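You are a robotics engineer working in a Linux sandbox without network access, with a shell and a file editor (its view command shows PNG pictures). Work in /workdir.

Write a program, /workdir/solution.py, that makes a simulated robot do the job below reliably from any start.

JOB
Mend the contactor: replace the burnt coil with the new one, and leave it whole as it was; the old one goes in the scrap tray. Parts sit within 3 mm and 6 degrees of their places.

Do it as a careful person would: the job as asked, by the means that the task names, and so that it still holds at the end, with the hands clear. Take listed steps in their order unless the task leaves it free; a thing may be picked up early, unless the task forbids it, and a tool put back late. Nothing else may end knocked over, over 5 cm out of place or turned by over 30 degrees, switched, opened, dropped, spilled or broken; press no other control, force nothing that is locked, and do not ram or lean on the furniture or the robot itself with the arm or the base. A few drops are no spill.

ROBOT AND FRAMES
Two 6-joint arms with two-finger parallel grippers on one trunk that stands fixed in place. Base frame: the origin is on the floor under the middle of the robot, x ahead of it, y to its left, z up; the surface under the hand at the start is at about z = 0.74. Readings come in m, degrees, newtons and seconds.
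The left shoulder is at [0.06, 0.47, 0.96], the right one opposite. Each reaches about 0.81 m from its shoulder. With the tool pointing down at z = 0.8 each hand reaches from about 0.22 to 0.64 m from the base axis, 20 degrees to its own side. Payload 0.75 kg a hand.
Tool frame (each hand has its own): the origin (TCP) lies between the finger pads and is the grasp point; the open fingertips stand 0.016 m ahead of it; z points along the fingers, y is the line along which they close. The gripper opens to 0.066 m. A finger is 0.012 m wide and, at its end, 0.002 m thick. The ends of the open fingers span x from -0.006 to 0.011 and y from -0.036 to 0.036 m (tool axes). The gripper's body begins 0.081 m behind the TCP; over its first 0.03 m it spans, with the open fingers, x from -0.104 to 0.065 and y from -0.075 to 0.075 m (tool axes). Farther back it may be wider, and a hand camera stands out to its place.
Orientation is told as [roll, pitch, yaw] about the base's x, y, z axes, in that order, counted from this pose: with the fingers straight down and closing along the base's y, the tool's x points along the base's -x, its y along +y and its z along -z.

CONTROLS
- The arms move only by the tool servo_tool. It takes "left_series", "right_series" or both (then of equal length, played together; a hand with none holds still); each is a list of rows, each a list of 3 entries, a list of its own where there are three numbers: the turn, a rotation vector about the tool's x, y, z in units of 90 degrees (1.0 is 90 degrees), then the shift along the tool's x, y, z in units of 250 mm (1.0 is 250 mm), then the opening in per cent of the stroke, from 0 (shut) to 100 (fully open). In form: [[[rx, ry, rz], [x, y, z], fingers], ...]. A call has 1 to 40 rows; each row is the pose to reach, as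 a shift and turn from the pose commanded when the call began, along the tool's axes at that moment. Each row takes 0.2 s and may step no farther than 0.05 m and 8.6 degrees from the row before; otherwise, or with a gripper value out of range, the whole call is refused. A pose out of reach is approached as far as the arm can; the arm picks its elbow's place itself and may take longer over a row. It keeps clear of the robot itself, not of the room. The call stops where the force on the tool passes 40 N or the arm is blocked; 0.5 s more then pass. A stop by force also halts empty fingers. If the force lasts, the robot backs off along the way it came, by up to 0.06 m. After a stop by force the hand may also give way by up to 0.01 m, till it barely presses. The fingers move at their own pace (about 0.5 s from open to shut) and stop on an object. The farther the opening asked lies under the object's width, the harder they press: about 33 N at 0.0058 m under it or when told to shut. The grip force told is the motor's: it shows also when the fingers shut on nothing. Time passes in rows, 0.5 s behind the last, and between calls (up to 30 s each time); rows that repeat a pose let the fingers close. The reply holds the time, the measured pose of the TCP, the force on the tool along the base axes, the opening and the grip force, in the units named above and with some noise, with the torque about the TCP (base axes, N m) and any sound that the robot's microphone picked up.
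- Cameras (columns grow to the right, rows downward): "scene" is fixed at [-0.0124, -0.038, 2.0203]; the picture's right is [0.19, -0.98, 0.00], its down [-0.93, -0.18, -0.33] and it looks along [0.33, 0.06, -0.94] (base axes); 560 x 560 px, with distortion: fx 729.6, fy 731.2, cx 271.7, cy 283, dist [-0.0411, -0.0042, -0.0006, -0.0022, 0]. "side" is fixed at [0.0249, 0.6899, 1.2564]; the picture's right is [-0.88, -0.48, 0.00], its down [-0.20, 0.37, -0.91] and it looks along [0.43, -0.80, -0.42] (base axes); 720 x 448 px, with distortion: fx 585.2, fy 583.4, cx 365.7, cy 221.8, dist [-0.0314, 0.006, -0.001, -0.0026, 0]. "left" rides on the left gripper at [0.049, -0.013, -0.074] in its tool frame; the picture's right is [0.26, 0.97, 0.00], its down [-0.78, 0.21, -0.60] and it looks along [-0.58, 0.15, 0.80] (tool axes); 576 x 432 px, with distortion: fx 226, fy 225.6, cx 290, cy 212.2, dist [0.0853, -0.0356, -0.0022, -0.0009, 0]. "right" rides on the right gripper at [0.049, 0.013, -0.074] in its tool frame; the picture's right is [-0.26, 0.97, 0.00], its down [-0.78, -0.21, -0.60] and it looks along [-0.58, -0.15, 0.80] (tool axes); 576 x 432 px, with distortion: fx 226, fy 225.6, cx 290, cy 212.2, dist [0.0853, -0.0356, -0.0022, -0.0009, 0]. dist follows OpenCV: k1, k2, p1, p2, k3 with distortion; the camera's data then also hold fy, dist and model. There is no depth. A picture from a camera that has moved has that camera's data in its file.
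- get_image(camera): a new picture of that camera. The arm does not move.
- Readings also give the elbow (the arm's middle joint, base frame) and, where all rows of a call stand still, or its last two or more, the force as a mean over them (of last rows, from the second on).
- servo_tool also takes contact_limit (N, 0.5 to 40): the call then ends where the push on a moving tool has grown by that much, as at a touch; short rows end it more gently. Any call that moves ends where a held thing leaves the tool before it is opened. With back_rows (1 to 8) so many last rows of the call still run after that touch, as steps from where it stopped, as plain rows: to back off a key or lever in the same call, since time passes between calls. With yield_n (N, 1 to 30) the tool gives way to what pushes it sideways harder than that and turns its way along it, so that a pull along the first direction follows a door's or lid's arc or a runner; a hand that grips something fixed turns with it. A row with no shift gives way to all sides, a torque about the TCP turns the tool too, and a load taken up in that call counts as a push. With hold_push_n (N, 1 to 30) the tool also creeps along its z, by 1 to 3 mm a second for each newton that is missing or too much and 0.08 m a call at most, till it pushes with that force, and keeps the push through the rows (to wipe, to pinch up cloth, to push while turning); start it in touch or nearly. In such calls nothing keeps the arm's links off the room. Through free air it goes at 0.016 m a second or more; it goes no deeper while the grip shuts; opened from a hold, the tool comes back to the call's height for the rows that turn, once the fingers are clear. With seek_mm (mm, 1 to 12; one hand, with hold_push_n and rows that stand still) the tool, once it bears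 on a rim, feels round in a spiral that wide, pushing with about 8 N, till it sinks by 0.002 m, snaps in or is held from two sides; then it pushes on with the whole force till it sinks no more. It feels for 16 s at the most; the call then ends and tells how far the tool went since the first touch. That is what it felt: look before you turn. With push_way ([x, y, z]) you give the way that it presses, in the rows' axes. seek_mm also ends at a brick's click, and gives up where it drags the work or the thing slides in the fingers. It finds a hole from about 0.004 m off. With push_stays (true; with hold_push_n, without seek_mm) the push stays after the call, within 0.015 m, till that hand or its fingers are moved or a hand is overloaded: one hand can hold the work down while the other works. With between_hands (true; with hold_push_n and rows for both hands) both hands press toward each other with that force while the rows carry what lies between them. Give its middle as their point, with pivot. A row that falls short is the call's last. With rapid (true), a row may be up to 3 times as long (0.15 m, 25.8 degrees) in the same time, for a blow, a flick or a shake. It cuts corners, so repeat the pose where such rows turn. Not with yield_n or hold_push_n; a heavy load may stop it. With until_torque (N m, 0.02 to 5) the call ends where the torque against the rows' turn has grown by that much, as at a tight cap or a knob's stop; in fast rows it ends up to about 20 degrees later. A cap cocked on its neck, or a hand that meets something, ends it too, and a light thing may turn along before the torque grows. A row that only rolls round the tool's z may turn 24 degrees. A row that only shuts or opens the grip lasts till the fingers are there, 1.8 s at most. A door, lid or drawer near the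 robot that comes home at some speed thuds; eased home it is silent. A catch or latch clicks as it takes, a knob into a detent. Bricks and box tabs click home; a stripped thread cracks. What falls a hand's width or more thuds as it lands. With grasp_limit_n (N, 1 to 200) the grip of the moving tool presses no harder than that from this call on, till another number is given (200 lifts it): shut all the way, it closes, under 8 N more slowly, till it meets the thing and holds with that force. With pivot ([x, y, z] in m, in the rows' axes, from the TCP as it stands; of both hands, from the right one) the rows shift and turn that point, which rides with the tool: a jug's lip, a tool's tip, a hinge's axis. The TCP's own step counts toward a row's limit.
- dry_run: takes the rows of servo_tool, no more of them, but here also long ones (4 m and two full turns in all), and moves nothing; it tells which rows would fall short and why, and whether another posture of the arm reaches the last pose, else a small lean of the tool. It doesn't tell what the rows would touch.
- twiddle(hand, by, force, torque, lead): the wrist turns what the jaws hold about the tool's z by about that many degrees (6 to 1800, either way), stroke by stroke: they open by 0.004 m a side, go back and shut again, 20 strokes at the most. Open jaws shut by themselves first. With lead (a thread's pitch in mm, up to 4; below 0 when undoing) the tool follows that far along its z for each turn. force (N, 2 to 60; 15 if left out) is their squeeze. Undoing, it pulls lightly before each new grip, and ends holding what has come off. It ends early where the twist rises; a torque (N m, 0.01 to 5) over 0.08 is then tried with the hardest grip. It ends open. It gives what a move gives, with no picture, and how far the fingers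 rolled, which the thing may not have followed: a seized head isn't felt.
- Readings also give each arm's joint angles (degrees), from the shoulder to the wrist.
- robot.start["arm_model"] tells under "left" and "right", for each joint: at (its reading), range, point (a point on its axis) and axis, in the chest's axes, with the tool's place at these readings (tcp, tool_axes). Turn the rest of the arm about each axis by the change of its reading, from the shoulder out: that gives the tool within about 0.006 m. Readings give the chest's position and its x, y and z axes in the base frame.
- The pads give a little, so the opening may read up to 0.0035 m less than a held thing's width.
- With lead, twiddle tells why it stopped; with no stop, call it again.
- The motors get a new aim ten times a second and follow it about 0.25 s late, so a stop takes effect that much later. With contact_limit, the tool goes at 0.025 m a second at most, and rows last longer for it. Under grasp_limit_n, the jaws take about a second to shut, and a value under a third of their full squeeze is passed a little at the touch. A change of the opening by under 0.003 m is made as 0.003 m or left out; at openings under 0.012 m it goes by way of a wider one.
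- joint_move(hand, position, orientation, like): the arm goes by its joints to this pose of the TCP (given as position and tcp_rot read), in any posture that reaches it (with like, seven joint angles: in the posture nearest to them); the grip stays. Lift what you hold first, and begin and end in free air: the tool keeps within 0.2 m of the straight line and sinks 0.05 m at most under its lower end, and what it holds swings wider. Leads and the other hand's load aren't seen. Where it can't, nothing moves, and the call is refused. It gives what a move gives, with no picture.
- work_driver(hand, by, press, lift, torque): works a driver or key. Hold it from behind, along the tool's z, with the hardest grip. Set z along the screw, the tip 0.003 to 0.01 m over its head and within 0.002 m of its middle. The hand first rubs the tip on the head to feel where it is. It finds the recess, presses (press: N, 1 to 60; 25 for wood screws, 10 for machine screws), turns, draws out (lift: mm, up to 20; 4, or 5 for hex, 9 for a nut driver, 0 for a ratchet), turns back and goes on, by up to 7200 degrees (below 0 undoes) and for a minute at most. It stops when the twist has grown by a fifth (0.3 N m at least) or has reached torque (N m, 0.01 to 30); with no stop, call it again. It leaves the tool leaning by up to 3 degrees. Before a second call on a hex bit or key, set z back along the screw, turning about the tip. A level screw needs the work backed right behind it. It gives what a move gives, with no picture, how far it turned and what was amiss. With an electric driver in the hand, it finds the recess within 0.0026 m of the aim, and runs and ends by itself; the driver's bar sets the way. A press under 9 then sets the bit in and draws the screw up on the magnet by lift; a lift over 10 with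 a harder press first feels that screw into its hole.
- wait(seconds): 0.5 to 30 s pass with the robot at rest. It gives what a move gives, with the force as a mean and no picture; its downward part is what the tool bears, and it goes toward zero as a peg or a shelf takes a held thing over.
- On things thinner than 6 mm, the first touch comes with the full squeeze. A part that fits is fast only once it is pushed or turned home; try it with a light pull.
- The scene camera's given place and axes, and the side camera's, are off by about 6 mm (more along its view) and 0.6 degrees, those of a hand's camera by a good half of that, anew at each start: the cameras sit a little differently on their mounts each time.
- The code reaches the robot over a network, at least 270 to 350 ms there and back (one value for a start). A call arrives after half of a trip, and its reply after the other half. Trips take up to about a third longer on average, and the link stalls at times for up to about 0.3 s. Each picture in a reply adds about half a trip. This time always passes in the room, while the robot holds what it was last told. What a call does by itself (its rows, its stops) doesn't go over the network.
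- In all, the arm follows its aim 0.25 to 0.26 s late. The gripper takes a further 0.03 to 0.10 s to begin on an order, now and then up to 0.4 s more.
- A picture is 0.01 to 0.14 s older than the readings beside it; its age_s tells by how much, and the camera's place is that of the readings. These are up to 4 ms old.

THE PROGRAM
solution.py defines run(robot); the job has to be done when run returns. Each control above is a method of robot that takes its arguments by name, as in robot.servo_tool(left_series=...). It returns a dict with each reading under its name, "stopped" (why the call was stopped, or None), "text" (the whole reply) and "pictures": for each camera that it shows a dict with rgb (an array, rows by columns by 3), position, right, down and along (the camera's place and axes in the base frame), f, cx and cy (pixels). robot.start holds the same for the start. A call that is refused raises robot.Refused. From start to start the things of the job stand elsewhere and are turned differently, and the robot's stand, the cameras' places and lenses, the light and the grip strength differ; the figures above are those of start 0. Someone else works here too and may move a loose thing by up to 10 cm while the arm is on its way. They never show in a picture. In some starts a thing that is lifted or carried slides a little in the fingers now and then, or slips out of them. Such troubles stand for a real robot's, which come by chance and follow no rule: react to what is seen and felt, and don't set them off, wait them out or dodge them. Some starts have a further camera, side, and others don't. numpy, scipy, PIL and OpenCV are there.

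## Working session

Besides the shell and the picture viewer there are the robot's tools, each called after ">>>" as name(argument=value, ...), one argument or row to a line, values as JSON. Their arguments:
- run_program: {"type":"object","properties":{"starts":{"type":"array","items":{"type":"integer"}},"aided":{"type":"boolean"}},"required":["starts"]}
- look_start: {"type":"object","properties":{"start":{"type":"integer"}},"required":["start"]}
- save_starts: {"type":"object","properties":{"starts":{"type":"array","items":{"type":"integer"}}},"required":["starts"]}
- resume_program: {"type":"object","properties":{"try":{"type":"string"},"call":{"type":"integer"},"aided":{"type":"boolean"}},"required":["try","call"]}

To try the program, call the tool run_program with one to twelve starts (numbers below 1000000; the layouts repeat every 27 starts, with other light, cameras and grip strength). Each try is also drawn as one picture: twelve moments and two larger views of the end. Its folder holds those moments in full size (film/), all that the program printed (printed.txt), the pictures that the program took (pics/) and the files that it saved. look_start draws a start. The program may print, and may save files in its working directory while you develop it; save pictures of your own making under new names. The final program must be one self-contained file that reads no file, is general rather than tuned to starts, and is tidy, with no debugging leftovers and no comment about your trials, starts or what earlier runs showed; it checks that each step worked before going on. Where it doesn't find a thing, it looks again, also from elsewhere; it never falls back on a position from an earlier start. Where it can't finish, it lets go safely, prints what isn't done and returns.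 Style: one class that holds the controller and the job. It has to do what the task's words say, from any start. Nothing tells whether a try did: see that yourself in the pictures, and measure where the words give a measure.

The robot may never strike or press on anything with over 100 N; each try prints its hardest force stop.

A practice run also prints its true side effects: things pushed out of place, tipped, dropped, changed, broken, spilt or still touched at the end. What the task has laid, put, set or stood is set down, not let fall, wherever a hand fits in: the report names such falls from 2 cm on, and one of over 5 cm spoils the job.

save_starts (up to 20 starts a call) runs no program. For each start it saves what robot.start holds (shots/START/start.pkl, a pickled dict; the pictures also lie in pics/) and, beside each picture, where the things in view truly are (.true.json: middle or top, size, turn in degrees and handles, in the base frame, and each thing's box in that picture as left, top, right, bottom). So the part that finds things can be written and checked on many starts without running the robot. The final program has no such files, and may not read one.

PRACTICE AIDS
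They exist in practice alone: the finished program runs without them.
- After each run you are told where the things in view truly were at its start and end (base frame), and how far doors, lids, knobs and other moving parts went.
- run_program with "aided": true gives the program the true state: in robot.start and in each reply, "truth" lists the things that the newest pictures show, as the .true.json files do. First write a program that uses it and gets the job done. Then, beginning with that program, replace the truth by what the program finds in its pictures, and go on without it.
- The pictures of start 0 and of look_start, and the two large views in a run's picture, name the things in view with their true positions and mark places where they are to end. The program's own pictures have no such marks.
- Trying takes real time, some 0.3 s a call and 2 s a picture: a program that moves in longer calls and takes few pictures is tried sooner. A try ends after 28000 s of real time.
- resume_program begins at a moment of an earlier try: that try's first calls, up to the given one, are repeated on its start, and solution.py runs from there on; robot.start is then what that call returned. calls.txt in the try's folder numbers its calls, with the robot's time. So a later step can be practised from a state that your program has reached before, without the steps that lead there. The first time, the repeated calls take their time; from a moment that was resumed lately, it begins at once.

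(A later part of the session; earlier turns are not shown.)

```bash
cd /workdir; sed -n 1,330p src/d_job.py
```

```text
# ---------------------------------------------------------------- the job

STEPS = (("cover", "aside"), ("carrier", "aside"), ("armature", "aside"), ("burnt coil", "tray"),
         ("new coil", "seat"), ("armature", "seat"), ("carrier", "seat"), ("cover", "seat"))
FAIR_FIT, GOOD_FIT, SURE_FIT = 0.35, 0.45, 0.55  # shares of a thing's edges that a picture shows
SLACK = 11 * MM  # by which the fingers open wider than a part where there is little room
TOUCH = 13  # an upward force, in newtons, that the joints' friction does not explain
SWEEP = [np.array([x, y, TABLE]) for y in (0.1, 0.25, -0.05, 0.4, -0.2) for x in (0.33, 0.48)]
TRUNK = (0.195, 0.11)  # how far ahead, and how high above the table, the hands must keep off the robot
# A motor leads its joint by the friction, and by a sag that grows with the lever of the hand's
# weight (first row turning down, second row up). A joint at rest sticks, then slips by a least step.
FRICTION = np.array([0.13, 0.35, 0.39, 0.16, 0.22, 0.17]) * DEG
SAG = np.array([[0, 4.0, 0.8, 2.2, 3.6, 0], [0, 0.95, 0.8, 2.2, 3.6, 0]]) * DEG
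SLIP = np.array([0.14, 0.2, 0.45, 0.2, 0.28, 0.25]) * DEG
JOINT_SETS = np.array(list(np.ndindex((2,) * 6)))[1:]
# Errors of the tool that count alike: about x, y, z and along x, y, z.
LEEWAY = np.array([0.9 * DEG, 0.9 * DEG, 0.6 * DEG, 0.5 * MM, 0.5 * MM, 1.8 * MM])


class Mender:
    """Drives both arms through the job. A step that goes wrong raises RuntimeError and is redone."""

    def __init__(self, robot):
        self.robot, self.reading = robot, robot.start
        self.arms = [self.new_arm(side) for side in ("left", "right")]
        self.things, self.lost = {}, {}
        self.latched, self.troubled = True, False
        self.mat = np.zeros(MAP_SHAPE, bool)
        self.backdrop = np.full(MAP_SHAPE, TABLE + 0.1, np.float32)

    def new_arm(self, side):
        start = self.robot.start
        model = start["arm_model"][side]
        chain = np.array([model["point"][1], model["point"][3], model["point"][5], model["tcp"]])
        arm = SimpleNamespace(
            side=side, lengths=norm(np.diff(chain, axis=0)),
            shoulder=start["chest position"] + chain[0] @ np.array(start["chest axes"]),
            trim=np.zeros((2, 6)), parked=False, skew=np.eye(4), offset=np.zeros(3), fixed_at=None,
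            fixes=[], mount=None, mount_score=-1.0, opening=STROKE, holds=None, grip=None)
        arm.angles = joints_read(arm, start)
        arm.aim = self.resting_aim(arm)
        return arm

    # ------------------------------------------------------------ moving

    def width(self, arm):
        return self.reading[arm.side + "_grip_width"]

    def force(self, arm):
        return self.reading[arm.side + "_wrist_force"]

    def tool(self, arm, angles=None):
        """The tool's true pose: that of the joints, corrected by what the camera last saw."""
        read = tool_for(arm, arm.angles if angles is None else angles)
        true = arm.skew @ read
        true[..., :3, 3] = read[..., :3, 3] + arm.offset
        return true

    def set_tool(self, arm, true):
        read = tool_for(arm, arm.angles)
        arm.skew, arm.offset = pose(rotvec_of(true @ inverse(read))), true[:3, 3] - read[:3, 3]
        arm.fixed_at = arm.angles

    def joints(self, arm, tools):
        """The joint angles at which the tool truly has these poses."""
        read = inverse(arm.skew) @ tools
        read[..., :3, 3] = tools[..., :3, 3] - arm.offset
        return joints_for(arm, read)

    def swung(self, arm, tool, rise):
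        """The pose to which the shoulder alone brings the tool when it lifts it by that much."""
        angles = self.joints(arm, tool)
        return self.tool(arm, angles + np.eye(6)[1] * rise / rates(arm, angles)[5, 1])

    def leads(self, arm, angles):
        return np.outer([-1, 1], FRICTION) + SAG * rates(arm, angles)[5] + arm.trim

    def resting_aim(self, arm):
        return arm.angles + self.leads(arm, arm.angles).mean(0)

    def reckon_aim(self, arm):
        """After a mishap, take the motors' aim to be one at which free joints would rest as they do."""
        arm.aim = arm.angles + np.clip(arm.aim - arm.angles, *self.leads(arm, arm.angles))

    def command(self, arm, aims):
        """Send the motors through these joint angles, in rows that servo_tool accepts."""
        path = [arm.aim]
        for aim in aims:
            a, b = tool_for(arm, np.array([path[-1], aim]))
            rows = int(max(norm(b[:3, 3] - a[:3, 3]) / 0.04, angle_between(a, b) / (7 * DEG))) + 1
            path += list(np.linspace(path[-1], aim, rows + 1)[1:])
        for first in range(1, len(path), 40):
            aims = np.array(path[first:first + 40])
            rows = [[(rotvec_of(step) / (np.pi / 2)).tolist(), (step[:3, 3] / 0.25).tolist(),
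                     float(100 * arm.opening / STROKE)]
                    for step in inverse(tool_for(arm, arm.aim)) @ tool_for(arm, aims)]
            self.reading = self.robot.servo_tool(**{arm.side + "_series": rows})
            self.latched |= "snap" in self.reading.get("heard", "")
            arm.angles, arm.aim, arm.parked = joints_read(arm, self.reading), aims[-1], False
            trouble = self.reading["stopped"]
            if trouble:
                arm.trim[:] = 0
                arm.aim = self.resting_aim(arm)
            elif "out of reach" in self.reading["text"]:
                trouble = "a pose is out of reach"
                self.reckon_aim(arm)
            if arm.holds and self.width(arm) < width_in(arm.holds, inverse(arm.grip)) - 8 * MM:
                name, arm.holds = arm.holds, None
                self.things[name] = self.tool(arm) @ arm.grip
                self.lose(name, "left the fingers")
            if trouble:
                raise RuntimeError(trouble)

    def follow(self, arm, path, free=True):
        """Move through joint angles with each motor leading, and learn from where the joints stop."""
        there, since, way, aims = arm.angles, arm.angles, np.zeros(6), [arm.aim]
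        for angles in path:
            turning = np.sign(angles - there) * (np.abs(angles - there) > SLIP / 3)
            since = np.where(turning * (turning != way), there, since)
            way, there = np.where(turning, turning, way), np.where(turning, angles, there)
            down, up = self.leads(arm, angles)
            aims.append(np.where(turning, angles + np.where(turning > 0, up, down), aims[-1]))
        self.command(arm, aims[1:])
        asked, short = np.abs(there - since), there - arm.angles
        telling = (asked > 0.9 * SLIP) & (free | (short * way < 0.4 * asked))
        sides = np.array([way < 0, way > 0]) | (asked > 5 * DEG)
        arm.trim += 0.45 * np.clip(short, -DEG, DEG) * telling * sides
        drift = arm.trim.mean(0) - np.clip(arm.trim.mean(0), -0.6 * DEG, 0.6 * DEG)
        arm.aim, arm.trim = arm.aim - drift, np.clip(arm.trim - drift, -1.2 * DEG, 1.2 * DEG)

    def glide(self, arm, goal, stride=10 * MM, free=True):
        self.follow(arm, self.joints(arm, line_between(self.tool(arm), goal, stride)), free)

    def errors(self, arm, goal):
        """What each joint does at the fingertips or the held part, and what is wanted, in leeways."""
        effects = rates(arm, arm.angles, arm.grip[:3, 3] if arm.holds else FINGERTIP) / LEEWAY[:, None]
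        return effects, effects @ (self.joints(arm, goal) - arm.angles)

    def nudge(self, arm, goal, free=True):
        """Make a short move with only those joints that are worth unsticking."""
        effects, wanted = self.errors(arm, goal)
        steps = np.linalg.pinv(effects * JOINT_SETS[:, None]) @ wanted
        steps = JOINT_SETS * np.sign(steps) * np.maximum(np.abs(steps), SLIP)
        reversing = steps * (arm.aim - self.resting_aim(arm)) < 0
        scatter = JOINT_SETS * SLIP * norm(effects.T) * np.where(reversing, 0.7, 0.5)
        best = np.argmin(np.hypot(norm(steps @ effects.T - wanted), norm(scatter)))
        self.follow(arm, [arm.angles + steps[best]], free)

    def settle(self, arm, goal, leeways, tries=5):
        """Bring the tool within so many leeways of the goal; True if something bears it up."""
        if np.abs(self.errors(arm, goal)[1]).max() > 8:
            self.glide(arm, goal)
        for _ in range(tries):
            if self.force(arm)[2] < TOUCH and np.abs(self.errors(arm, goal)[1]).max() > leeways:
                self.nudge(arm, goal)
        return self.force(arm)[2] > TOUCH

    def descend(self, arm, goal, stride):
        """Go straight down to the goal in short steps; True if something bears the tool up."""
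        height = self.tool(arm)[2, 3] - goal[2, 3]
        for level in np.linspace(height, 0, int(max(height, 0) / stride) + 2)[1:]:
            self.nudge(arm, raised(goal, level), free=False)
            before, height = height, self.tool(arm)[2, 3] - goal[2, 3]
            force, stalled = self.force(arm), before - height < 0.4 * stride
            if force[2] > TOUCH or stalled and height - level > (4 if force[2] > 10.5 else 6) * MM:
                return True
        return False

    def relax(self, arm):
        """Stop pressing: aim each joint where it stands."""
        self.command(arm, [self.resting_aim(arm)])

    def set_fingers(self, arm, opening):
        arm.opening = min(opening, STROKE)
        self.command(arm, [arm.aim] * 2)

    def ground(self, margin, without=None):
        """Heights of everything on the table, each thing widened by the margin."""
        heights = [heights_of(name, at) for name, at in self.things.items() if name != without]
        return np.maximum(self.backdrop, widened(np.max(heights + [0 * self.backdrop], 0), margin))

    def travel(self, arm, goal):
        """Go to the goal, or as low over it as is safe, rising no more than the ground demands."""
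        if arm.fixes:  # the error that the camera saw in the most similar posture
            there, last = self.joints(arm, goal), (arm.fixed_at, arm.skew, arm.offset)
            arm.fixed_at, arm.skew, arm.offset = min(arm.fixes + [last], key=lambda fix: np.abs(fix[0] - there).sum())
        points = hand_points(self.width(arm))
        margin = 18 * MM if arm.fixed_at is not None else 35 * MM
        if arm.holds:
            points, margin = np.vstack([points, apply(arm.grip, BODIES[arm.holds].points[::3])]), 14 * MM
        start = self.tool(arm)
        ends = self.joints(arm, np.array([start, goal]))
        count = int(max(norm(goal[:3, 3] - start[:3, 3]) / 0.025, np.abs(ends[1] - ends[0]).max() / (6 * DEG)))
        part = np.linspace(0, 1, count + 2)[:, None]
        tools = self.tool(arm, ends[0] + part * (ends[1] - ends[0]))
        lift = margin - clearance(self.ground(14 * MM), tools, points)
        end = raised(goal, max(lift[-1], 0))
        apart = 0.025 * np.maximum(np.abs(part - part.T) * (count + 1) - 1.5, 0)
        tools = raised(tools, np.maximum((tools[:, 2, 3] + lift - 0.7 * apart).max(1) - tools[:, 2, 3], 0))
        self.follow(arm, self.joints(arm, np.concatenate([
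            line_between(start, tools[0], 12 * MM), tools[1:], line_between(tools[-1], end, 15 * MM)])))

    def park(self, arm):
        if not arm.parked:
            self.travel(arm, shift([*arm.shoulder[:2] + [0.27, 0], TABLE + 0.24]) @ turn("y", np.pi))
            arm.parked = True

    def make_way(self, arm):
        self.park(self.arms[arm is self.arms[0]])

    # ------------------------------------------------------------ looking

    def picture(self, camera):
        return self.robot.get_image(camera=camera)["pictures"][camera]

    def calibrate(self, arm, picture):
        """Find where the camera sits on the hand from the outline of the open fingers."""
        view = view_of(picture)
        view.camera = inverse(tool_for(arm, arm.angles)) @ view.camera
        found = best_match(view, [lambda change: finger_edges(view, self.width(arm), change)],
                           spread(view.camera, (0.3, 0.3, 0.3), (2, 2, 4.5)), 24)
        if found.score > arm.mount_score:
            arm.mount, arm.mount_score = inverse(found.correction) @ view.camera, found.score

    def hand_view(self, arm):
        picture = self.picture(arm.side)
        if arm.mount_score < 0.95 and self.width(arm) > 60 * MM:
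            self.calibrate(arm, picture)
        tool = self.tool(arm)
        view = view_of(picture, tool @ arm.mount)
        for shape in (FINGER_BLADE, FINGER_KNUCKLE):
            for finger in both_fingers(shape, self.width(arm)):
                fill_hull(view.free, project(view, apply(tool, finger)), 0)
        view.free = cv2.erode(view.free, np.ones((7, 7), np.uint8))
        return view

    def doubt(self, arm):
        """How unsure the tool's pose is; that grows with the way gone since the camera fixed it."""
        tilt, place = 3.0, 11.0
        if arm.fixed_at is not None:
            gone = np.abs(arm.angles - arm.fixed_at).sum() / DEG
            tilt, place = min(0.5 + 0.025 * gone, 2.5), min(1.2 + 0.07 * gone, 7.0)
        return spread(shift(self.tool(arm)[:3, 3]), [tilt] * 3, [place, place, min(place, 6)])

    def others(self, *names):
        """The poses of all things but these, with what the hands hold."""
        held = {arm.holds: self.tool(arm) @ arm.grip for arm in self.arms if arm.holds}
        return {name: at for name, at in {**self.things, **held}.items() if name not in names}

    def lose(self, name, reason):
        self.lost[name] = self.things.pop(name)
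        raise RuntimeError(f"the {name} {reason}")

    def refix(self, arm, view, correction):
        self.set_tool(arm, correction @ self.tool(arm))
        view.camera = correction @ view.camera
        if not arm.holds:
            arm.fixes.append((arm.angles, arm.skew, arm.offset))

    def see_base(self, arm, view, without=None):
        """Fix the tool's pose by the contactor, which stands still."""
        whole = {name: at for name, at in self.things.items()
                 if name == "base" or name != without and self.is_seated(name)}
        twists = self.doubt(arm)
        for scale, tries in ((1, 24), (2, 60)):
            found = fit(view, [whole], self.others(*whole), twists * scale, tries)
            if found and found.score > GOOD_FIT:
                self.refix(arm, view, inverse(found.correction))
                return
        raise RuntimeError("the contactor is not where it was expected")

    def see_loose(self, arm, view, name):
        """Look for a thing that lies on the table near its known place, and level the tool by it."""
        at = self.things[name]
        doubt = self.doubt(arm)
        if name == "armature":  # too slim to tell the tool's tilt or height
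            doubt = doubt * np.array([0.05, 0.05, 1, 1.3, 1.3, 0.5])[:, None]
        twists = np.vstack([doubt, spread(shift(middle_of(name, at)), (0.1, 0.1, 4), (4, 4, 0.1))])
        quarters = turn("z", np.arange(4 if name == "new coil" else 1) * np.pi / 2)  # these look much alike
        found = fit(view, [{name: at @ quarter} for quarter in quarters], self.others(name), twists, 30)
        if not found or found.score < GOOD_FIT:
            self.lose(name, "is not where it was expected")
        seen, tool = found.poses[name], self.tool(arm)
        up = UP @ (at @ quarters[found.index])[:3, :3]
        correction = about(tool[:3, 3], np.cross(seen[:3, :3] @ up, UP))
        gap = middle_of(name, at) - middle_of(name, correction @ seen)
        correction = shift(gap if arm.fixed_at is None and norm(gap) < 35 * MM else gap * UP) @ correction
        self.refix(arm, view, correction)
        self.things[name] = correction @ seen

    def see_grip(self, arm, view, margin=0.1):
        """Measure how the held part sits between the fingers; a change has to fit better by the margin."""
        name, tool = arm.holds, self.tool(arm)
        guess, others, hold = [{name: tool @ arm.grip}], self.others(name), tool @ shift([0, 0, 10 * MM])
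        fits = [fit(view, guess, others, spread(hold, turns, shifts), tries) for turns, shifts, tries in (
            ((0.1, 0.1, 0.1), (0.1, 0.1, 0.1), 1), ((0.6, 0.8, 0.6), (1.5, 0.8, 1.5), 12),
            ((0.8, 6, 0.8), (5, 0.8, 5), 40))]
        merits = [found.score - cost if found else 0 for found, cost in zip(fits, (0, margin, margin + 0.08))]
        found = fits[np.argmax(merits)]
        if not found or found.score < FAIR_FIT:
            raise RuntimeError(f"the {name} can't be made out in the hand")
        arm.grip = inverse(tool) @ found.poses[name]

    def see_seated(self, arm, name, doubt=1):
        """Measure where a part lies in or on the contactor, giving its seat the benefit of the doubt."""
        view, at, seat, others = self.hand_view(arm), self.things[name], self.seat_of(name), self.others(name)
        self.see_base(arm, view, without=name)
        fits = [fit(view, [{name: seat}], others, spread(seat, (0.1, 0.1, 0.6), (0.7, 0.7, 0.3)), 6),
                fit(view, [{name: at}], others, doubt * spread(at, (4, 3, 1.5), (1.5, 1.5, 4)), 40 * doubt ** 2)]
        found = fits[np.argmax([found.score - cost if found else 0 for found, cost in zip(fits, (0, 0.22))])]
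        if not found or found.score < SURE_FIT:
            self.lose(name, "can't be made out in the contactor")
        self.things[name] = found.poses[name]

    def search(self, view, name, doubt, faces=1):
        """Look all over a view for a thing on the mat or in the tray; its fits, the best first."""
        others, rests, fits = self.others(name), rests_of(name)[:faces, :24 // BODIES[name].symmetry], []
        places = sightings(view, name, others, 3)
        if faces > 1 and "tray" in others:
            places.append(others["tray"][:3, 3] + TRAY_FLOOR * UP)
        for place in places:
            guesses = [{name: at} for at in shift(place) @ rests.reshape(-1, 4, 4)]
            if name == "base":
                guesses = [dict(guess, cover=raised(guess[name], BODIES["cover"].seat)) for guess in guesses]
            twists = np.vstack([doubt, spread(shift(place), (0.1, 0.1, 5), (9, 9, 0.5))])
            found = fit(view, guesses, others, twists, 1)
            if found:
                guess = guesses[found.index][name]
                slid = (middle_of(name, found.poses[name]) - middle_of(name, guess)) * (1 - UP)
                found.at = shift(slid) @ about(place, rotvec_of(found.correction) * UP) @ guess
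```

```bash
cd /workdir; sed -n 330,690p src/d_job.py
```

```text
                found.at = shift(slid) @ about(place, rotvec_of(found.correction) * UP) @ guess
                fits.append(found)
        return sorted(fits, key=lambda found: -found.evidence)

    def scene_view(self):
        for arm in self.arms:
            self.park(arm)
        return view_of(self.picture("scene"))

    def hover(self, place):
        """Bring the nearer hand to where its camera sees all round a place on the table."""
        arm = self.arms[int(place[1] < 0)]
        way = place[:2] - arm.shoulder[:2]
        lean = np.arctan2(max(norm(way) - 0.45, 0), 0.32)
        self.make_way(arm)
        self.travel(arm, shift([*place[:2], TABLE]) @ turn("z", np.arctan2(way[1], way[0]))
                    @ turn("y", np.pi - lean) @ shift((arm.lengths[2] - 0.32 / np.cos(lean)) * UP))
        return arm

    def find(self, name):
        """Look for a thing from close by: where it was, where the scene camera hints at it, then all over."""
        last = self.lost.get(name)
        if last is not None and name != "tray" and self.is_over_base(name, last, 30 * MM):
            arm = self.hover(self.things["base"][:3, 3])
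            self.things[name] = raised(last, -clearance(self.ground(0), last, BODIES[name].points))
            with suppress(RuntimeError):
                return self.see_seated(arm, name, doubt=3)
            self.things.pop(name, None)
        hints = [found.at for found in self.search(self.scene_view(), name, np.zeros((0, 6)))]
        hints[1:1] = [] if last is None else [last]
        for place in [middle_of(name, at) for at in hints] + SWEEP:
            arm = self.hover(place)
            for found in self.search(self.hand_view(arm), name, self.doubt(arm), 1 if name in ("base", "tray") else 6):
                if found.score > (GOOD_FIT if name == "tray" else SURE_FIT) and found.size > 130:
                    self.things[name] = nearest_like(name, found.at, found.at if last is None else last)
                    return
        raise RuntimeError(f"the {name} was not found")

    def survey(self):
        """Find the things, the free mat, and what rises behind it."""
        for arm in self.arms:
            self.calibrate(arm, self.robot.start["pictures"][arm.side])
        view = self.scene_view()
        for name in ("base", "tray", "new coil"):
            fits = self.search(view, name, np.zeros((0, 6)))
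            if fits and fits[0].score > GOOD_FIT:
                self.things[name] = fits[0].at
            else:
                self.find(name)
            if name == "base":
                self.things.update({part: self.seat_of(part) for part, _ in STEPS[:4]})
        on_mat = np.isin(colour_map(view), ("mat", "shade")) | silhouette(view, self.things, 4)
        mat = sample(on_mat.astype(np.uint8), project(view, MAP_POINTS))
        mat = cv2.morphologyEx(mat, cv2.MORPH_CLOSE, np.ones((7, 7), np.uint8))
        regions = cv2.connectedComponents(mat)[1]
        self.mat = regions == look_up(regions, self.things["base"][:3, 3])
        behind = MAP_POINTS[..., 0] > self.things["base"][0, 3]
        rise = 2 * distance_from(self.mat)
        rise = np.where(MAP_POINTS[..., 0] < TRUNK[0], TRUNK[1], np.minimum(rise, np.where(behind, 0.15, 0.015)))
        self.backdrop = (TABLE + rise).astype(np.float32)
        return True

    # ------------------------------------------------------------ planning

    def seat_of(self, name):
        return raised(self.things["base"], BODIES[name].seat)

    def is_seated(self, name):
        distance, angle = misfit(name, self.things[name], self.seat_of(name))
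        return name != "base" and distance < 3.2 * MM and angle < 4 * DEG

    def is_over_base(self, name, at, margin=0.0):
        offset = apply(inverse(self.things["base"]), middle_of(name, at)[None])[0]
        return (np.abs(offset) < BODIES["base"].half + margin)[:2].all()

    def is_at(self, name, where):
        if where == "seat":
            return self.is_seated(name) and name not in self.lost and (name != "cover" or self.latched)
        if where == "aside":
            return not self.is_over_base(name, self.things[name])
        spot = apply(inverse(self.things["tray"]) @ self.things[name], hull_of(name))
        return np.abs(spot[:, :2]).max() < 53 * MM and spot[:, 2].min() < TRAY_FLOOR + 4 * MM

    def free_spots(self, name, rests):
        """Poses for a part on the free mat, and a cost for those with little room round them."""
        taken = ~self.mat | (self.ground(6 * MM, name) > TABLE + MM)
        for missing in self.lost.keys() - self.things.keys():
            taken |= norm((MAP_POINTS - self.lost[missing][:3, 3])[..., :2]) < 0.09
        room = distance_from(taken)
        places = MAP_POINTS[::10, ::10][room[::10, ::10] > 40 * MM]
        spots = (shift(places)[:, None] @ rests.reshape(-1, 4, 4)).reshape(-1, 4, 4)
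        gap = look_up(room, apply(spots, BODIES[name].points[::12])).min(1)
        near = norm(spots[:, :2, 3] - self.things["base"][:2, 3])
        cost = (np.maximum(55 * MM - gap, 0) / (20 * MM)) ** 2 + 3 * near
        return spots[gap > 18 * MM], cost[gap > 18 * MM]

    def goals(self, name, where):
        """Poses in which a part may end up, with their costs."""
        if where == "aside":
            spots, costs = self.free_spots(name, pose(rotvec_of(self.things["base"])))
            return spots, costs + 10 * np.maximum(0.14 - np.abs(spots[:, 1, 3]), 0)  # leaves the middle free
        if where == "tray":
            poses = raised(self.things["tray"], TRAY_FLOOR) @ rests_of(name)[0]
            return poses, np.zeros(len(poses))
        return self.seat_of(name)[None], np.zeros(1)

    def efforts(self, arm, name, places, grasps):
        """The cost of each grasp (columns) on the part at each place (rows); infinite if it fails."""
        tools = places[:, None] @ grasps
        span = norm(tools[..., :3, 3] - arm.offset - arm.lengths[2] * tools[..., :3, 2] - arm.shoulder)
        lean = np.arccos(np.clip(-tools[..., 2, 2], -1, 1))
        able = (span < 0.57) & (span > 0.27) & (lean < 56 * DEG) & (np.abs(tools[..., 2, 1]) < 0.4)
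        cost, tools = np.full(able.shape, np.inf), tools[able]
        if able.any():
            angles = self.joints(arm, tools) / DEG
            limited = (angles[:, 1] > -13) | (angles[:, 4] > 116) | (angles[:, 4] < 20) | (np.abs(angles[:, 5]) > 160)
            snug = (width_in(name, grasps) + SLACK)[np.nonzero(able)[1]]
            blocked, cramped, tight = (
                clearance(self.ground(margin * MM, name), tools, points) < 0.5 * MM
                for margin, points in ((0, hand_points(snug, flare=0)), (6, hand_points(snug)), (14, hand_points(STROKE))))
            cost[able] = np.where(limited | blocked, np.inf, (lean[able] / (25 * DEG)) ** 2 + 3 * cramped + tight
                                  + (np.maximum(span[able] - 0.51, 0) / 0.025) ** 3 + (angles[:, 5] / 180) ** 2)
        return cost

    def refuge(self, arm):
        """A pose on the mat for the held part, upright if may be, and not where things just went wrong."""
        self.mat &= norm((MAP_POINTS - (self.tool(arm) @ arm.grip)[:3, 3])[..., :2]) > 10 * MM
        for rests in rests_of(arm.holds):
            spots, costs = self.free_spots(arm.holds, rests)
            costs = costs + self.efforts(arm, arm.holds, spots, inverse(arm.grip)[None])[:, 0]
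            if np.isfinite(costs).any():
                return spots[costs.argmin()]
        raise RuntimeError(f"there is no room to set down the {arm.holds}")

    def plan(self, name, where):
        """The next move of a part toward its place, if need be by way of stops on the mat."""
        start, (ends, end_costs) = self.things[name][None], self.goals(name, where)
        grasps, rests = grasps_of(name), rests_of(name)
        grasps = grasps[np.minimum((start @ grasps)[:, 2, 2], grasps[:, 2, 2]) < -0.5]
        picks = np.array([self.efforts(arm, name, start, grasps) for arm in self.arms])
        drops = np.array([self.efforts(arm, name, ends, grasps) for arm in self.arms]) + end_costs[:, None]
        if where == "seat":
            drops += 12 * (grasps[:, 2, 2] > -np.cos(32 * DEG))
        costs = picks + drops
        # A stop is upright. A fallen part may first have to stand on end, and before that be turned as it lies.
        for stands, bearable in ((rests[0], 7), (rests[1:3], np.inf), (rests[3:], np.inf)):
            if costs.min(initial=np.inf) < bearable:
                break
            spots, spot_costs = self.free_spots(name, stands)
            keep = np.argsort(spot_costs + 20 * np.abs(spots[:, 1, 3]))[:1500]
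            stops = np.array([np.vstack([self.efforts(arm, name, some, grasps) for some in np.array_split(spots[keep], 6)])
                              for arm in self.arms])
            onward = (stops + drops.min(1, initial=np.inf)[:, None]).min((0, 2)) + spot_costs[keep] + 3
            drops = stops + onward[:, None]
            if (picks + drops).min(initial=np.inf) < costs.min(initial=np.inf):
                costs, ends, where = picks + drops, spots[keep], "aside"
        if not np.isfinite(costs).any():
            self.lose(name, "can't be taken as it lies")
        side, end, grasp = np.unravel_index(costs.argmin(), costs.shape)
        return self.arms[side], grasps[grasp], ends[end], where

    # ------------------------------------------------------------ handling

    def see(self, arm, name):
        view = self.hand_view(arm)
        if self.is_seated(name):
            self.see_base(arm, view)
        else:
            self.see_loose(arm, view, name)

    def pick(self, arm, name, grasp):
        planned = self.things[name]
        self.travel(arm, raised(planned @ grasp @ shift([0, 0, -30 * MM]), 30 * MM))
        self.see(arm, name)
        distance, angle = misfit(name, self.things[name], planned)
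        if distance > 20 * MM or angle > 12 * DEG:
            raise RuntimeError(f"the {name} has moved")
        for _ in range(3):
            at = self.things[name]
            top = apply(at, hull_of(name))[:, 2].max()
            depth = top - apply(at @ grasp, hand_points(STROKE))[:, 2].min()
            self.settle(arm, raised(at @ grasp, depth + 7 * MM), 3)
            self.see(arm, name)
            if norm((self.things[name] @ grasp - self.tool(arm))[:2, 3]) < 4 * MM:
                break
        goal = self.things[name] @ grasp
        if clearance(self.ground(14 * MM, name), goal, hand_points(STROKE)) < 0:
            self.set_fingers(arm, width_in(name, grasp) + SLACK)
        if self.descend(arm, raised(goal, 1.5 * MM), 6 * MM) or self.settle(arm, goal, 1.5, tries=4):
            height = (self.tool(arm) - goal)[2, 3]
            if height > 6 * MM:
                self.lose(name, "does not let the fingers down beside it")
            self.relax(arm)
            self.glide(arm, raised(goal, height + 2 * MM))
        self.set_fingers(arm, 0)
        if abs(self.width(arm) - width_in(name, grasp) + 0.7 * MM) > 2.5 * MM:
            self.lose(name, "is not between the fingers")
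        arm.holds, arm.grip = name, inverse(self.tool(arm)) @ self.things.pop(name)
        self.lost.pop(name, None)
        self.latched &= name != "cover"

    def release(self, arm):
        """Let go of a part that rests on something, and rise to where the camera sees it."""
        self.relax(arm)
        name, arm.holds = arm.holds, None
        self.things[name] = self.tool(arm) @ arm.grip
        self.set_fingers(arm, self.width(arm) + SLACK)
        self.glide(arm, raised(self.tool(arm), 38 * MM))
        self.set_fingers(arm, STROKE)

    def set_down(self, arm, goal, in_tray):
        name = arm.holds
        self.travel(arm, goal @ inverse(arm.grip))
        view = self.hand_view(arm)
        with suppress(RuntimeError):  # it is set down by touch, and looked at afterwards
            self.see_grip(arm, view, 0)
        if in_tray:
            before = self.things["tray"]
            self.see_loose(arm, view, "tray")
            goal = self.things["tray"] @ inverse(before) @ goal
        tool = goal @ inverse(arm.grip)
        self.settle(arm, raised(tool, 8 * MM), 4)
        if not self.descend(arm, raised(tool, -24 * MM), 4 * MM):
            raise RuntimeError(f"nothing bears the {name}")
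        self.release(arm)
        arm.offset = arm.offset + (middle_of(name, goal) - middle_of(name, self.things[name])) * UP
        self.things[name] = goal
        self.see_loose(arm, self.hand_view(arm), name)

    def line_up(self, arm, seat):
        """Look and correct until the shoulder alone would lower the held part into its guides."""
        name, shape = arm.holds, BODIES[arm.holds]
        foot, rim = hull_of(name)[::2], raised(seat, shape.rim - shape.seat)
        for look in range(5):
            view = self.hand_view(arm)
            self.see_grip(arm, view, 0.1 if name == "armature" else 0)
            self.see_base(arm, view)
            gap = (self.tool(arm) @ arm.grip)[2, 3] - rim[2, 3]
            entry = self.swung(arm, self.tool(arm), -gap)
            miss = apply(inverse(rim) @ entry @ arm.grip, foot) - foot
            if np.abs(miss[:, :2]).max() < (0.6 + 0.25 * look) * MM and np.ptp(miss[:, 2]) < 3 * MM and gap < 9 * MM:
                break
            hover = gap if 3 * MM < gap < 7 * MM else 5 * MM
            self.settle(arm, self.swung(arm, rim @ inverse(arm.grip), hover), 1.2 if gap < 10 * MM else 2, tries=4)
        gap = (self.tool(arm) @ arm.grip)[2, 3] - rim[2, 3]
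        self.follow(arm, [self.joints(arm, self.swung(arm, self.tool(arm), -gap - 4 * MM))], free=False)

    def sink(self, arm, seat):
        """Lower the held part to its seat, circling under light pressure wherever it lands on a rim."""
        shape, tool = BODIES[arm.holds], seat @ inverse(arm.grip)
        height = self.tool(arm)[2, 3] - tool[2, 3]
        landed = height > shape.rim - shape.seat - 2.5 * MM
        for radius in np.array([1.5, 1.8, 2.4, 3]) * MM:
            if landed:
                ring = apply(turn("z", np.arange(12) * np.pi / 6), np.array([[radius, 0, height - 4.5 * MM]]))
                self.follow(arm, self.joints(arm, shift(ring[:, 0]) @ tool), free=False)
            self.descend(arm, raised(tool, -8 * MM), 4.5 * MM)
            height = self.tool(arm)[2, 3] - tool[2, 3]
            landed = height > 3 * MM
            if not landed:
                break
        return height < 4 * MM

    def insert(self, arm, seat):
        name, shape = arm.holds, BODIES[arm.holds]
        self.glide(arm, raised(self.tool(arm), 20 * MM))
        self.see_grip(arm, self.hand_view(arm), 0)
        self.travel(arm, seat @ inverse(arm.grip))
        for _ in range(3):
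            self.line_up(arm, seat)
            if self.sink(arm, seat):
                self.release(arm)
                self.see_seated(arm, name)
                return
            self.relax(arm)
            self.glide(arm, raised(seat @ inverse(arm.grip), shape.rim - shape.seat + 12 * MM), 6 * MM)
        raise RuntimeError(f"the {name} does not go in")

    def press_home(self, arm):
        """Push on the middle of the cover with shut fingers until it snaps in."""
        over = self.tool(arm)
        top = apply(self.things["cover"], 2 * BODIES["cover"].middle[None])
        touching = shift((top - apply(over, FINGERTIP[None]))[0]) @ over
        self.set_fingers(arm, 0)
        self.settle(arm, raised(touching, 7 * MM), 4)
        for depth in np.arange(3, 46, 3) * MM:
            if not self.latched and self.force(arm)[2] < 31:
                strayed = (self.tool(arm) - touching)[:3, 3] * [1, 1, 0]
                self.glide(arm, shift(-depth * UP - strayed) @ touching, 4 * MM, free=False)
        self.relax(arm)
        self.glide(arm, over)
        self.set_fingers(arm, STROKE)
        if not self.latched:
            raise RuntimeError("the cover does not snap in")

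    def recover(self):
        """Get the hands empty and clear after a step that went wrong."""
        for arm in self.arms:
            if arm.parked:
                continue
            self.relax(arm)
            if not arm.holds:
                self.set_fingers(arm, self.width(arm) + SLACK)
            if self.tool(arm)[2, 3] < TABLE + 0.12:
                self.glide(arm, raised(self.tool(arm), 30 * MM))
            self.reckon_aim(arm)
            if arm.holds:
                self.set_down(arm, self.refuge(arm), False)
            self.set_fingers(arm, STROKE)
        self.troubled = False

    def advance(self, name, where):
        """Make the next move that takes a part toward its place; True once it is seen to be there."""
        for thing in (name, "tray")[:1 + (where == "tray")]:
            if thing not in self.things:
                self.find(thing)
        if self.is_at(name, where):
            return True
        arm, grasp, goal, where = self.plan(name, where)
        self.make_way(arm)
        self.pick(arm, name, grasp)
        if where == "seat":
            self.insert(arm, goal)
            if name == "cover" and self.is_seated(name):
                self.press_home(arm)
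        else:
            self.set_down(arm, goal, where == "tray")
        return False

    def withdraw(self):
        for arm in self.arms:
            self.park(arm)
        return True

    def persist(self, step, *arguments):
        """Repeat a step until it reports success, clearing up after each mishap."""
        for _ in range(12):
            try:
                if self.troubled:
                    self.recover()
                if step(*arguments):
                    return True
            except (RuntimeError, self.robot.Refused) as trouble:
                print(f"Trouble: {trouble}.")
                self.troubled = True
        return False

    def mend(self):
        steps = list(STEPS)
        if self.persist(self.survey):
            while steps and self.persist(self.advance, *steps[0]):
                del steps[0]
        self.persist(self.withdraw)
        if steps:
            print("Not done:", ", ".join(f"{name} to {where}" for name, where in steps))


def run(robot):
    Mender(robot).mend()
```

```bash
cd /workdir; cat src/a_geometry.py src/c_hand.py
```

```text
"""Mend a contactor: open it, swap its burnt coil for the new one and close it again.

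Every thing is known as a set of coloured boxes. The scene camera finds the things, and the hand
cameras fit their edges to a fraction of a millimetre for each grasp and each insertion.
Lengths are in metres and angles in radians, except in the tables of shapes (millimetres).
"""
from contextlib import suppress
from types import SimpleNamespace

import cv2
import numpy as np
from scipy.spatial.transform import Rotation

MM, DEG = 0.001, np.pi / 180
TABLE = 0.74
UP = np.array([0.0, 0.0, 1.0])


# ---------------------------------------------------------------- poses (4 x 4, or stacks of them)

def pose(rotvec=(0, 0, 0), position=(0, 0, 0)):
    rotvec, position = np.broadcast_arrays(np.array(rotvec, float), np.array(position, float))
    out = np.zeros(rotvec.shape[:-1] + (4, 4))
    turns = Rotation.from_rotvec(rotvec.reshape(-1, 3).copy()).as_matrix()
    out[..., :3, :3] = turns.reshape(rotvec.shape + (3,))
    out[..., :3, 3], out[..., 3, 3] = position, 1
    return out


def turn(axis, angle):
    return pose(np.multiply.outer(angle, np.eye(3)["xyz".index(axis)]))


def shift(position):
    return pose(position=position)


def raised(at, height):
    return shift(np.multiply.outer(height, UP)) @ at


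def about(point, rotvec):
    return pose(rotvec, point) @ shift(-np.asarray(point))


def inverse(at):
    return np.linalg.inv(at)


def apply(at, points):
    return points @ np.swapaxes(at[..., :3, :3], -1, -2) + at[..., None, :3, 3]


def rotvec_of(at):
    return Rotation.from_matrix(at[..., :3, :3]).as_rotvec()


def angle_between(a, b):
    return np.linalg.norm(rotvec_of(inverse(a) @ b), axis=-1)


def wrapped(angle):
    return (angle + np.pi) % (2 * np.pi) - np.pi


def norm(vectors):
    return np.linalg.norm(vectors, axis=-1)


# ---------------------------------------------------------------- the things

COLOURS = dict(mat=(135, 175, 135), shade=(62, 90, 62), steel=(205, 200, 200), pale=(190, 182, 168), dark=(62, 60, 60),
               iron=(105, 102, 100), red=(175, 48, 38), copper=(150, 92, 40), brass=(210, 168, 72),
               brown=(84, 58, 42), blue=(58, 105, 185), beige=(235, 212, 170),
               pink=(250, 135, 120), azure=(135, 165, 235))
TONES = {name: np.sqrt(np.array(rgb, np.float32) + 8) for name, rgb in COLOURS.items()}


def boxes(colour, x, y, z):
    """Boxes mirrored about x = 0 and y = 0; a span is a half width, or (inner, outer)."""
    def spans(span):
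        return [(-span, span)] if np.isscalar(span) else [span, (-span[1], -span[0])]
    return [(colour, sx, sy, z) for sx in spans(x) for sy in spans(y)]


def body(parts, colours, symmetry, pinch=0.0, seat=0.0, rim=0.0, crisp=None):
    """A thing made of boxes, with points along its edges.

    colours are those by which it is spotted, symmetry the number of its like turns about z, pinch
    the height of the fingertips on it, seat the height of its foot in the contactor and rim the
    height at which its foot would land if it missed its guides. Of a rounded thing, crisp picks
    the points at which an edge shows.
    """
    spans = np.array([part[1:] for part in parts], float)
    low, high = spans[..., 0], spans[..., 1]
    paint = np.array([-1] + [list(TONES).index(part[0]) for part in parts])

    def paint_at(points):
        inside = ((points[:, None] > low) & (points[:, None] < high)).all(2)
        return paint[(inside * np.arange(1, len(parts) + 1)).max(1)]

    points, ways = [], []
    for span in spans:
        for axis in np.flatnonzero(span[:, 1] - span[:, 0] >= 3):
            count = int((span[axis, 1] - span[axis, 0]) / 2)
            way, u, v = np.roll(np.eye(3), -axis, 0)
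            along = np.outer(np.linspace(*span[axis], 2 * count + 1)[1::2], way)
            for corner in [u * i + v * j for i in u @ span for j in v @ span]:
                a, b, c, d = (paint_at(along + corner + 0.06 * (i * u + j * v))
                              for i in (-1, 1) for j in (-1, 1))
                flat = (a == b) & (c == d) | (a == c) & (b == d)
                edge = ~flat & (np.min([a, b, c, d], 0) < 0) & (crisp(along + corner) if crisp else True)
                points.append((along + corner)[edge])
                ways.append(np.tile(way, (edge.sum(), 1)))
    points, first = np.unique(np.vstack(points).round(1), axis=0, return_index=True)
    half = np.array([high[:, 0].max(), high[:, 1].max(), high[:, 2].max() / 2]).round() * MM
    return SimpleNamespace(low=low * MM, high=high * MM, points=points * MM,
                           tones=np.array([TONES[part[0]] for part in parts]),
                           ways=np.vstack(ways)[first], half=half, middle=half[2] * UP,
                           colours=colours, symmetry=symmetry,
                           pinch=pinch * MM, seat=seat * MM, rim=rim * MM)


def coil(*colours):
    colour = colours[0]
    bobbin = [box for x, y, z in ((24, 23, (0.3, 2.3)), (20.6, 19.5, (2.3, 28)), (24, 23, (28, 30)))
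              for box in boxes(colour, (10.5, x), y, z) + boxes(colour, 10.5, (8.5, y), z)]
    terminals = [("brass", (-24.2, -15.1), y, (30, 31.2)) for y in ((-20, -10.2), (10.2, 20))]
    return body(bobbin + terminals, colours, 1, pinch=12, seat=12, rim=46)


BODIES = {
    "base": body(boxes("steel", 50, 70, (0, 4)) + [("brass", (-44.1, -33.4), (-20, 20), (3, 4.02))]
                 + boxes("dark", 28, 50.1, (4, 12)) + boxes("dark", 28, (39, 50.1), (12, 52))
                 + boxes("dark", 23.5, (39, 45.7), (52, 57.7))
                 + boxes("dark", (11, 15.3), (32.5, 39), (12, 54))
                 + boxes("iron", 10, (29.3, 38), (12, 46.1)) + boxes("iron", 9.6, 7.5, (12, 46.1)),
                 ("steel", "pale"), 1),
    "cover": body(boxes("pale", 28, 50, (30, 33)) + boxes("pale", (24.5, 28), 50, (0, 30))
                  + boxes("pale", 24.5, (46.5, 50), (0, 30))
                  + [box for x in (12.1, 16.2, 20.2) for y in (9, (19, 37))
                     for box in boxes("dark", (x - 0.8, x + 0.8), y, (32, 33.02))],
                  ("steel", "pale"), 2, pinch=12, seat=52, rim=58),
    "carrier": body(boxes("red", 16, 31.3, (9, 17.5)) + boxes("red", (10.8, 16), 31.3, (0, 9))
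                    + [box for y in (5, (16, 25.6)) for box in boxes("red", 16, y, (17.5, 20.49))
                       + boxes("copper", 16, y, (20.49, 20.5))],
                    ("red", "copper"), 2, pinch=6, seat=53, rim=62),
    "armature": body(boxes("shade", 9.9, 37.9, (0.3, 15.69)) + boxes("iron", 9.9, 37.9, (15.69, 15.7))
                     + boxes("copper", 9.92, 1.8, (6.2, 9.8)) + boxes("copper", 9.92, (24.4, 28), (6.2, 9.8)),
                     ("iron", "dark", "steel", "pale"), 2, pinch=6, seat=46.1, rim=58),
    "burnt coil": coil("brown"),
    "new coil": coil("blue", "azure"),
    "tray": body(boxes("red", 48, 48, (0, 4)) + boxes("red", (49.9, 50), 50, (4, 30))
                 + boxes("red", 50, (49.9, 50), (4, 30))
                 + boxes("red", (50, 54), 54, (29.9, 30)) + boxes("red", 50, (50, 54), (29.9, 30)),
                 ("red", "pink"), 4, crisp=lambda p: (np.abs(p[:, :2]).min(1) < 44) & (np.abs(p[:, 2] - 15) > 14)),
}
TRAY_FLOOR = 4 * MM


def corners(low, high):
    """The eight corners of each box."""
    picks = np.array([[i, j, k] for i in (0, 1) for j in (0, 1) for k in (0, 1)], bool)
    return np.where(picks, high[..., None, :], low[..., None, :])


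def hull_of(name):
    return corners(BODIES[name].middle - BODIES[name].half, BODIES[name].middle + BODIES[name].half)


def middle_of(name, at):
    return apply(at, BODIES[name].middle[None])[..., 0, :]


# ---------------------------------------------------------------- the hand (tool axes) and the arm

STROKE = 66 * MM
FINGERTIP = np.array([2.5, 0, 18]) * MM
# Lines of the outline of the finger at +y, as its camera sees it, counted from its gripping face.
FINGER_LINES = np.array([[(14.7, 18.6, -19.4), (6.9, 3.0, 18.3)], [(7.3, 0.2, 18.3), (-2.3, 0.1, 18.3)],
                         [(-2.3, 0.1, 18.3), (-25.4, 6.4, -49.4)]]) * MM
FINGER_BLADE = np.array([(7.3, 0, 18.3), (7, 3, 18.3), (-2.3, 0, 18.3), (-28, 7, -58), (21, 31, -50),
                         (18, 5, -40), (-26, 8, -72), (16, 8, -68), (16, 35, -62)]) * MM
FINGER_KNUCKLE = np.array([(x, y, z) for x, z in ((14, -24), (24, -41), (28.5, -49), (27, -56), (10, -60))
                           for y in (4, 36)]) * MM
JOINT_SIGNS = dict(left=(-1, 1, 1, -1, 1, -1), right=(1, 1, 1, 1, 1, 1))
JOINT_ZEROS = (0, -78.69, -11.31, 0, 0, 0)


def both_fingers(points, opening):
    points = points + [0, opening / 2, 0]
    return points * [1, -1, 1], points


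def finger_edges(view, opening, correction):
    counts = (24, 8, 36)
    line = np.vstack([np.linspace(a, b, n + 2)[1:-1] for (a, b), n in zip(FINGER_LINES, counts)])
    ways = np.repeat(FINGER_LINES[:, 1] - FINGER_LINES[:, 0], counts, 0)
    ways = np.vstack([ways * [-1, 1, -1], ways]) / np.tile(norm(ways), 2)[:, None]
    return edges_at(view, apply(correction, np.vstack(both_fingers(line, opening))),
                    ways @ correction[:3, :3].T, *(np.tile(TONES[side], (len(ways), 1)) for side in ("dark", "mat")))


def hand_points(opening, flare=0.4):
    """Points on the fingers, the gripper's body and the camera, to be kept off other things."""
    finger = [(x, y, 18 - back) for back in (0, 6, 12, 20, 30, 42, 56, 72)
              for x in (-4 - 0.34 * back, 2.5, 9 + 0.2 * back + 8 * (back > 50))
              for y in (0, 3 + flare * back)]
    palm = [(x, y, -81) for x in (-104, -70, -35, 0, 35, 65) for y in (-75, -38, 0, 38, 75)]
    palm += [(x, y, -111) for x in (-104, 65) for y in (-75, 75)]
    camera = [(x, y, z) for x, z in ((42, -62), (66, -72)) for y in (-28, 0, 28)]
    points = np.vstack([*both_fingers(np.array(finger), 0), palm, camera]) * MM
    travel = np.outer(np.repeat([-0.5, 0.5, 0], [len(finger), len(finger), len(palm + camera)]), [0, 1, 0])
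    return points + np.multiply.outer(opening, travel)


def joints_for(arm, tool):
    """Azimuth, shoulder pitch, elbow bend, forearm roll, wrist pitch and tool roll for a pose."""
    upper, fore, hand = arm.lengths
    wrist = tool[..., :3, 3] - hand * tool[..., :3, 2] - arm.shoulder
    azimuth = np.arctan2(wrist[..., 1], wrist[..., 0])
    bend = np.arccos(np.clip((norm(wrist) ** 2 - upper ** 2 - fore ** 2) / (2 * upper * fore), -1, 1))
    pitch = (-np.arctan2(wrist[..., 2], norm(wrist[..., :2]))
             - np.arctan2(fore * np.sin(bend), upper + fore * np.cos(bend)))
    rest = turn("y", -pitch - bend) @ turn("z", -azimuth) @ tool @ turn("y", -np.pi / 2)
    return np.stack([azimuth, pitch, bend, np.arctan2(rest[..., 1, 0], -rest[..., 2, 0]),
                     np.arccos(np.clip(rest[..., 0, 0], -1, 1)),
                     np.arctan2(rest[..., 0, 1], rest[..., 0, 2])], -1)


def tool_for(arm, joints):
    upper, fore, hand = (shift([length, 0, 0]) for length in arm.lengths)
    q = np.moveaxis(joints, -1, 0)
    return (shift(arm.shoulder) @ turn("z", q[0]) @ turn("y", q[1]) @ upper @ turn("y", q[2]) @ fore
            @ turn("x", q[3]) @ turn("y", q[4]) @ hand @ turn("x", q[5]) @ turn("y", np.pi / 2))


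def rates(arm, joints, point=(0, 0, 0)):
    """How the tool turns, and how a point of it moves (rows), with each joint (columns)."""
    tools = tool_for(arm, joints + 1e-4 * np.eye(7, 6, -1)) @ shift(point)
    return np.hstack([rotvec_of(tools[1:] @ inverse(tools[0])), (tools[1:] - tools[0])[:, :3, 3]]).T / 1e-4


def joints_read(arm, reading):
    """The joint angles of a reading, made finer by the tool's position."""
    told = (np.delete(reading[arm.side + "_joint angles"], 2) * JOINT_SIGNS[arm.side] + JOINT_ZEROS) * DEG
    gap = reading[arm.side + "_position"] - tool_for(arm, told)[:3, 3]
    return told + np.linalg.pinv(rates(arm, told)[3:]) @ gap


def line_between(start, end, stride):
    """Poses in a straight line after start, up to end."""
    twist, way = rotvec_of(end @ inverse(start)), end[:3, 3] - start[:3, 3]
    count = int(max(norm(way) / stride, norm(twist) / (4 * DEG))) + 1
    part = np.arange(1, count + 1)[:, None] / count
    return shift(part * way) @ about(start[:3, 3], part * twist) @ start


# ---------------------------------------------------------------- the table, as a map of heights

CELL = 2 * MM
MAP_ORIGIN, MAP_SHAPE = np.array([0.0, -0.7]), (700, 500)
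MAP_POINTS = np.dstack([*np.meshgrid(*(MAP_ORIGIN[i] + CELL * np.arange(MAP_SHAPE[1 - i]) for i in (0, 1))),
                        np.full(MAP_SHAPE, TABLE)])


def look_up(grid, points):
    cells = ((points[..., :2] - MAP_ORIGIN) / CELL).round().astype(int)
    return grid[np.clip(cells[..., 1], 0, MAP_SHAPE[0] - 1), np.clip(cells[..., 0], 0, MAP_SHAPE[1] - 1)]


def widened(grid, margin):
    return cv2.dilate(grid, disc(round(margin / CELL)))


def distance_from(mask):
    return cv2.distanceTransform((~mask).astype(np.uint8), cv2.DIST_L2, 5) * CELL


def heights_of(name, at):
    grid = np.full(MAP_SHAPE, TABLE, np.float32)
    for box in sorted(apply(at, corners(BODIES[name].low, BODIES[name].high)), key=lambda b: b[:, 2].max()):
        fill_hull(grid, (box[:, :2] - MAP_ORIGIN) / CELL, float(box[:, 2].max()))
    return grid


def clearance(ground, tools, points):
    """How high above the ground the lowest of the points stays, for each pose of the tool."""
    placed = apply(tools, points)
    return (placed[..., 2] - look_up(ground, placed)).min(-1)


def rests_of(name):
    """Poses at the origin on each face (rows; upright first, then on either end) at many yaws."""
    tips = pose(np.array([(0, 0, 0), (1, 0, 0), (-1, 0, 0), (0, 1, 0), (0, -1, 0), (2, 0, 0)]) * np.pi / 2)
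    tips = tips @ shift(-BODIES[name].middle)
    tips = raised(tips, -apply(tips, hull_of(name))[..., 2].min(1))
    return turn("z", np.arange(0, 360, 15) * DEG) @ tips[:, None]


def grasps_of(name):
    """Tool poses in a part's frame: closing along any axis that fits, from all round that axis."""
    shape, grasps = BODIES[name], []
    for closing in (turn("z", np.pi / 2), np.eye(4), turn("x", np.pi / 2)):
        if 2 * shape.half @ np.abs(closing[:3, 1]) < STROKE - 8 * MM:
            tools = closing @ np.concatenate([turn("x", side) @ turn("y", np.arange(0, 360, 5) * DEG)
                                              for side in (0, np.pi)])
            pinch = shape.middle if abs(closing[2, 1]) > 0.5 else shape.pinch * UP
            if name == "cover":  # held near one end and leaning outward, so that the camera sees past it
                tools = tools[tools[:, 2, 0] < 0.05]
                pinch = pinch + np.outer(np.sign(tools[:, 1, 0]), [0, 22 * MM, 0])
            grasps.append(shift(pinch) @ tools @ shift(-FINGERTIP))
    return np.concatenate(grasps)


def width_in(name, grasp):
    return 2 * np.abs(grasp[..., :3, 1]).round() @ BODIES[name].half


def nearest_like(name, at, other):
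    """Of the poses in which a thing looks the same as in this one, that nearest to the other."""
    count = BODIES[name].symmetry
    likes = at @ turn("z", np.arange(count) * 2 * np.pi / count)
    return likes[angle_between(other, likes).argmin()]


def misfit(name, at, goal):
    """Distance and angle between two poses of a part, like turns left aside."""
    return norm(middle_of(name, at) - middle_of(name, goal)), angle_between(at, nearest_like(name, goal, at))
```

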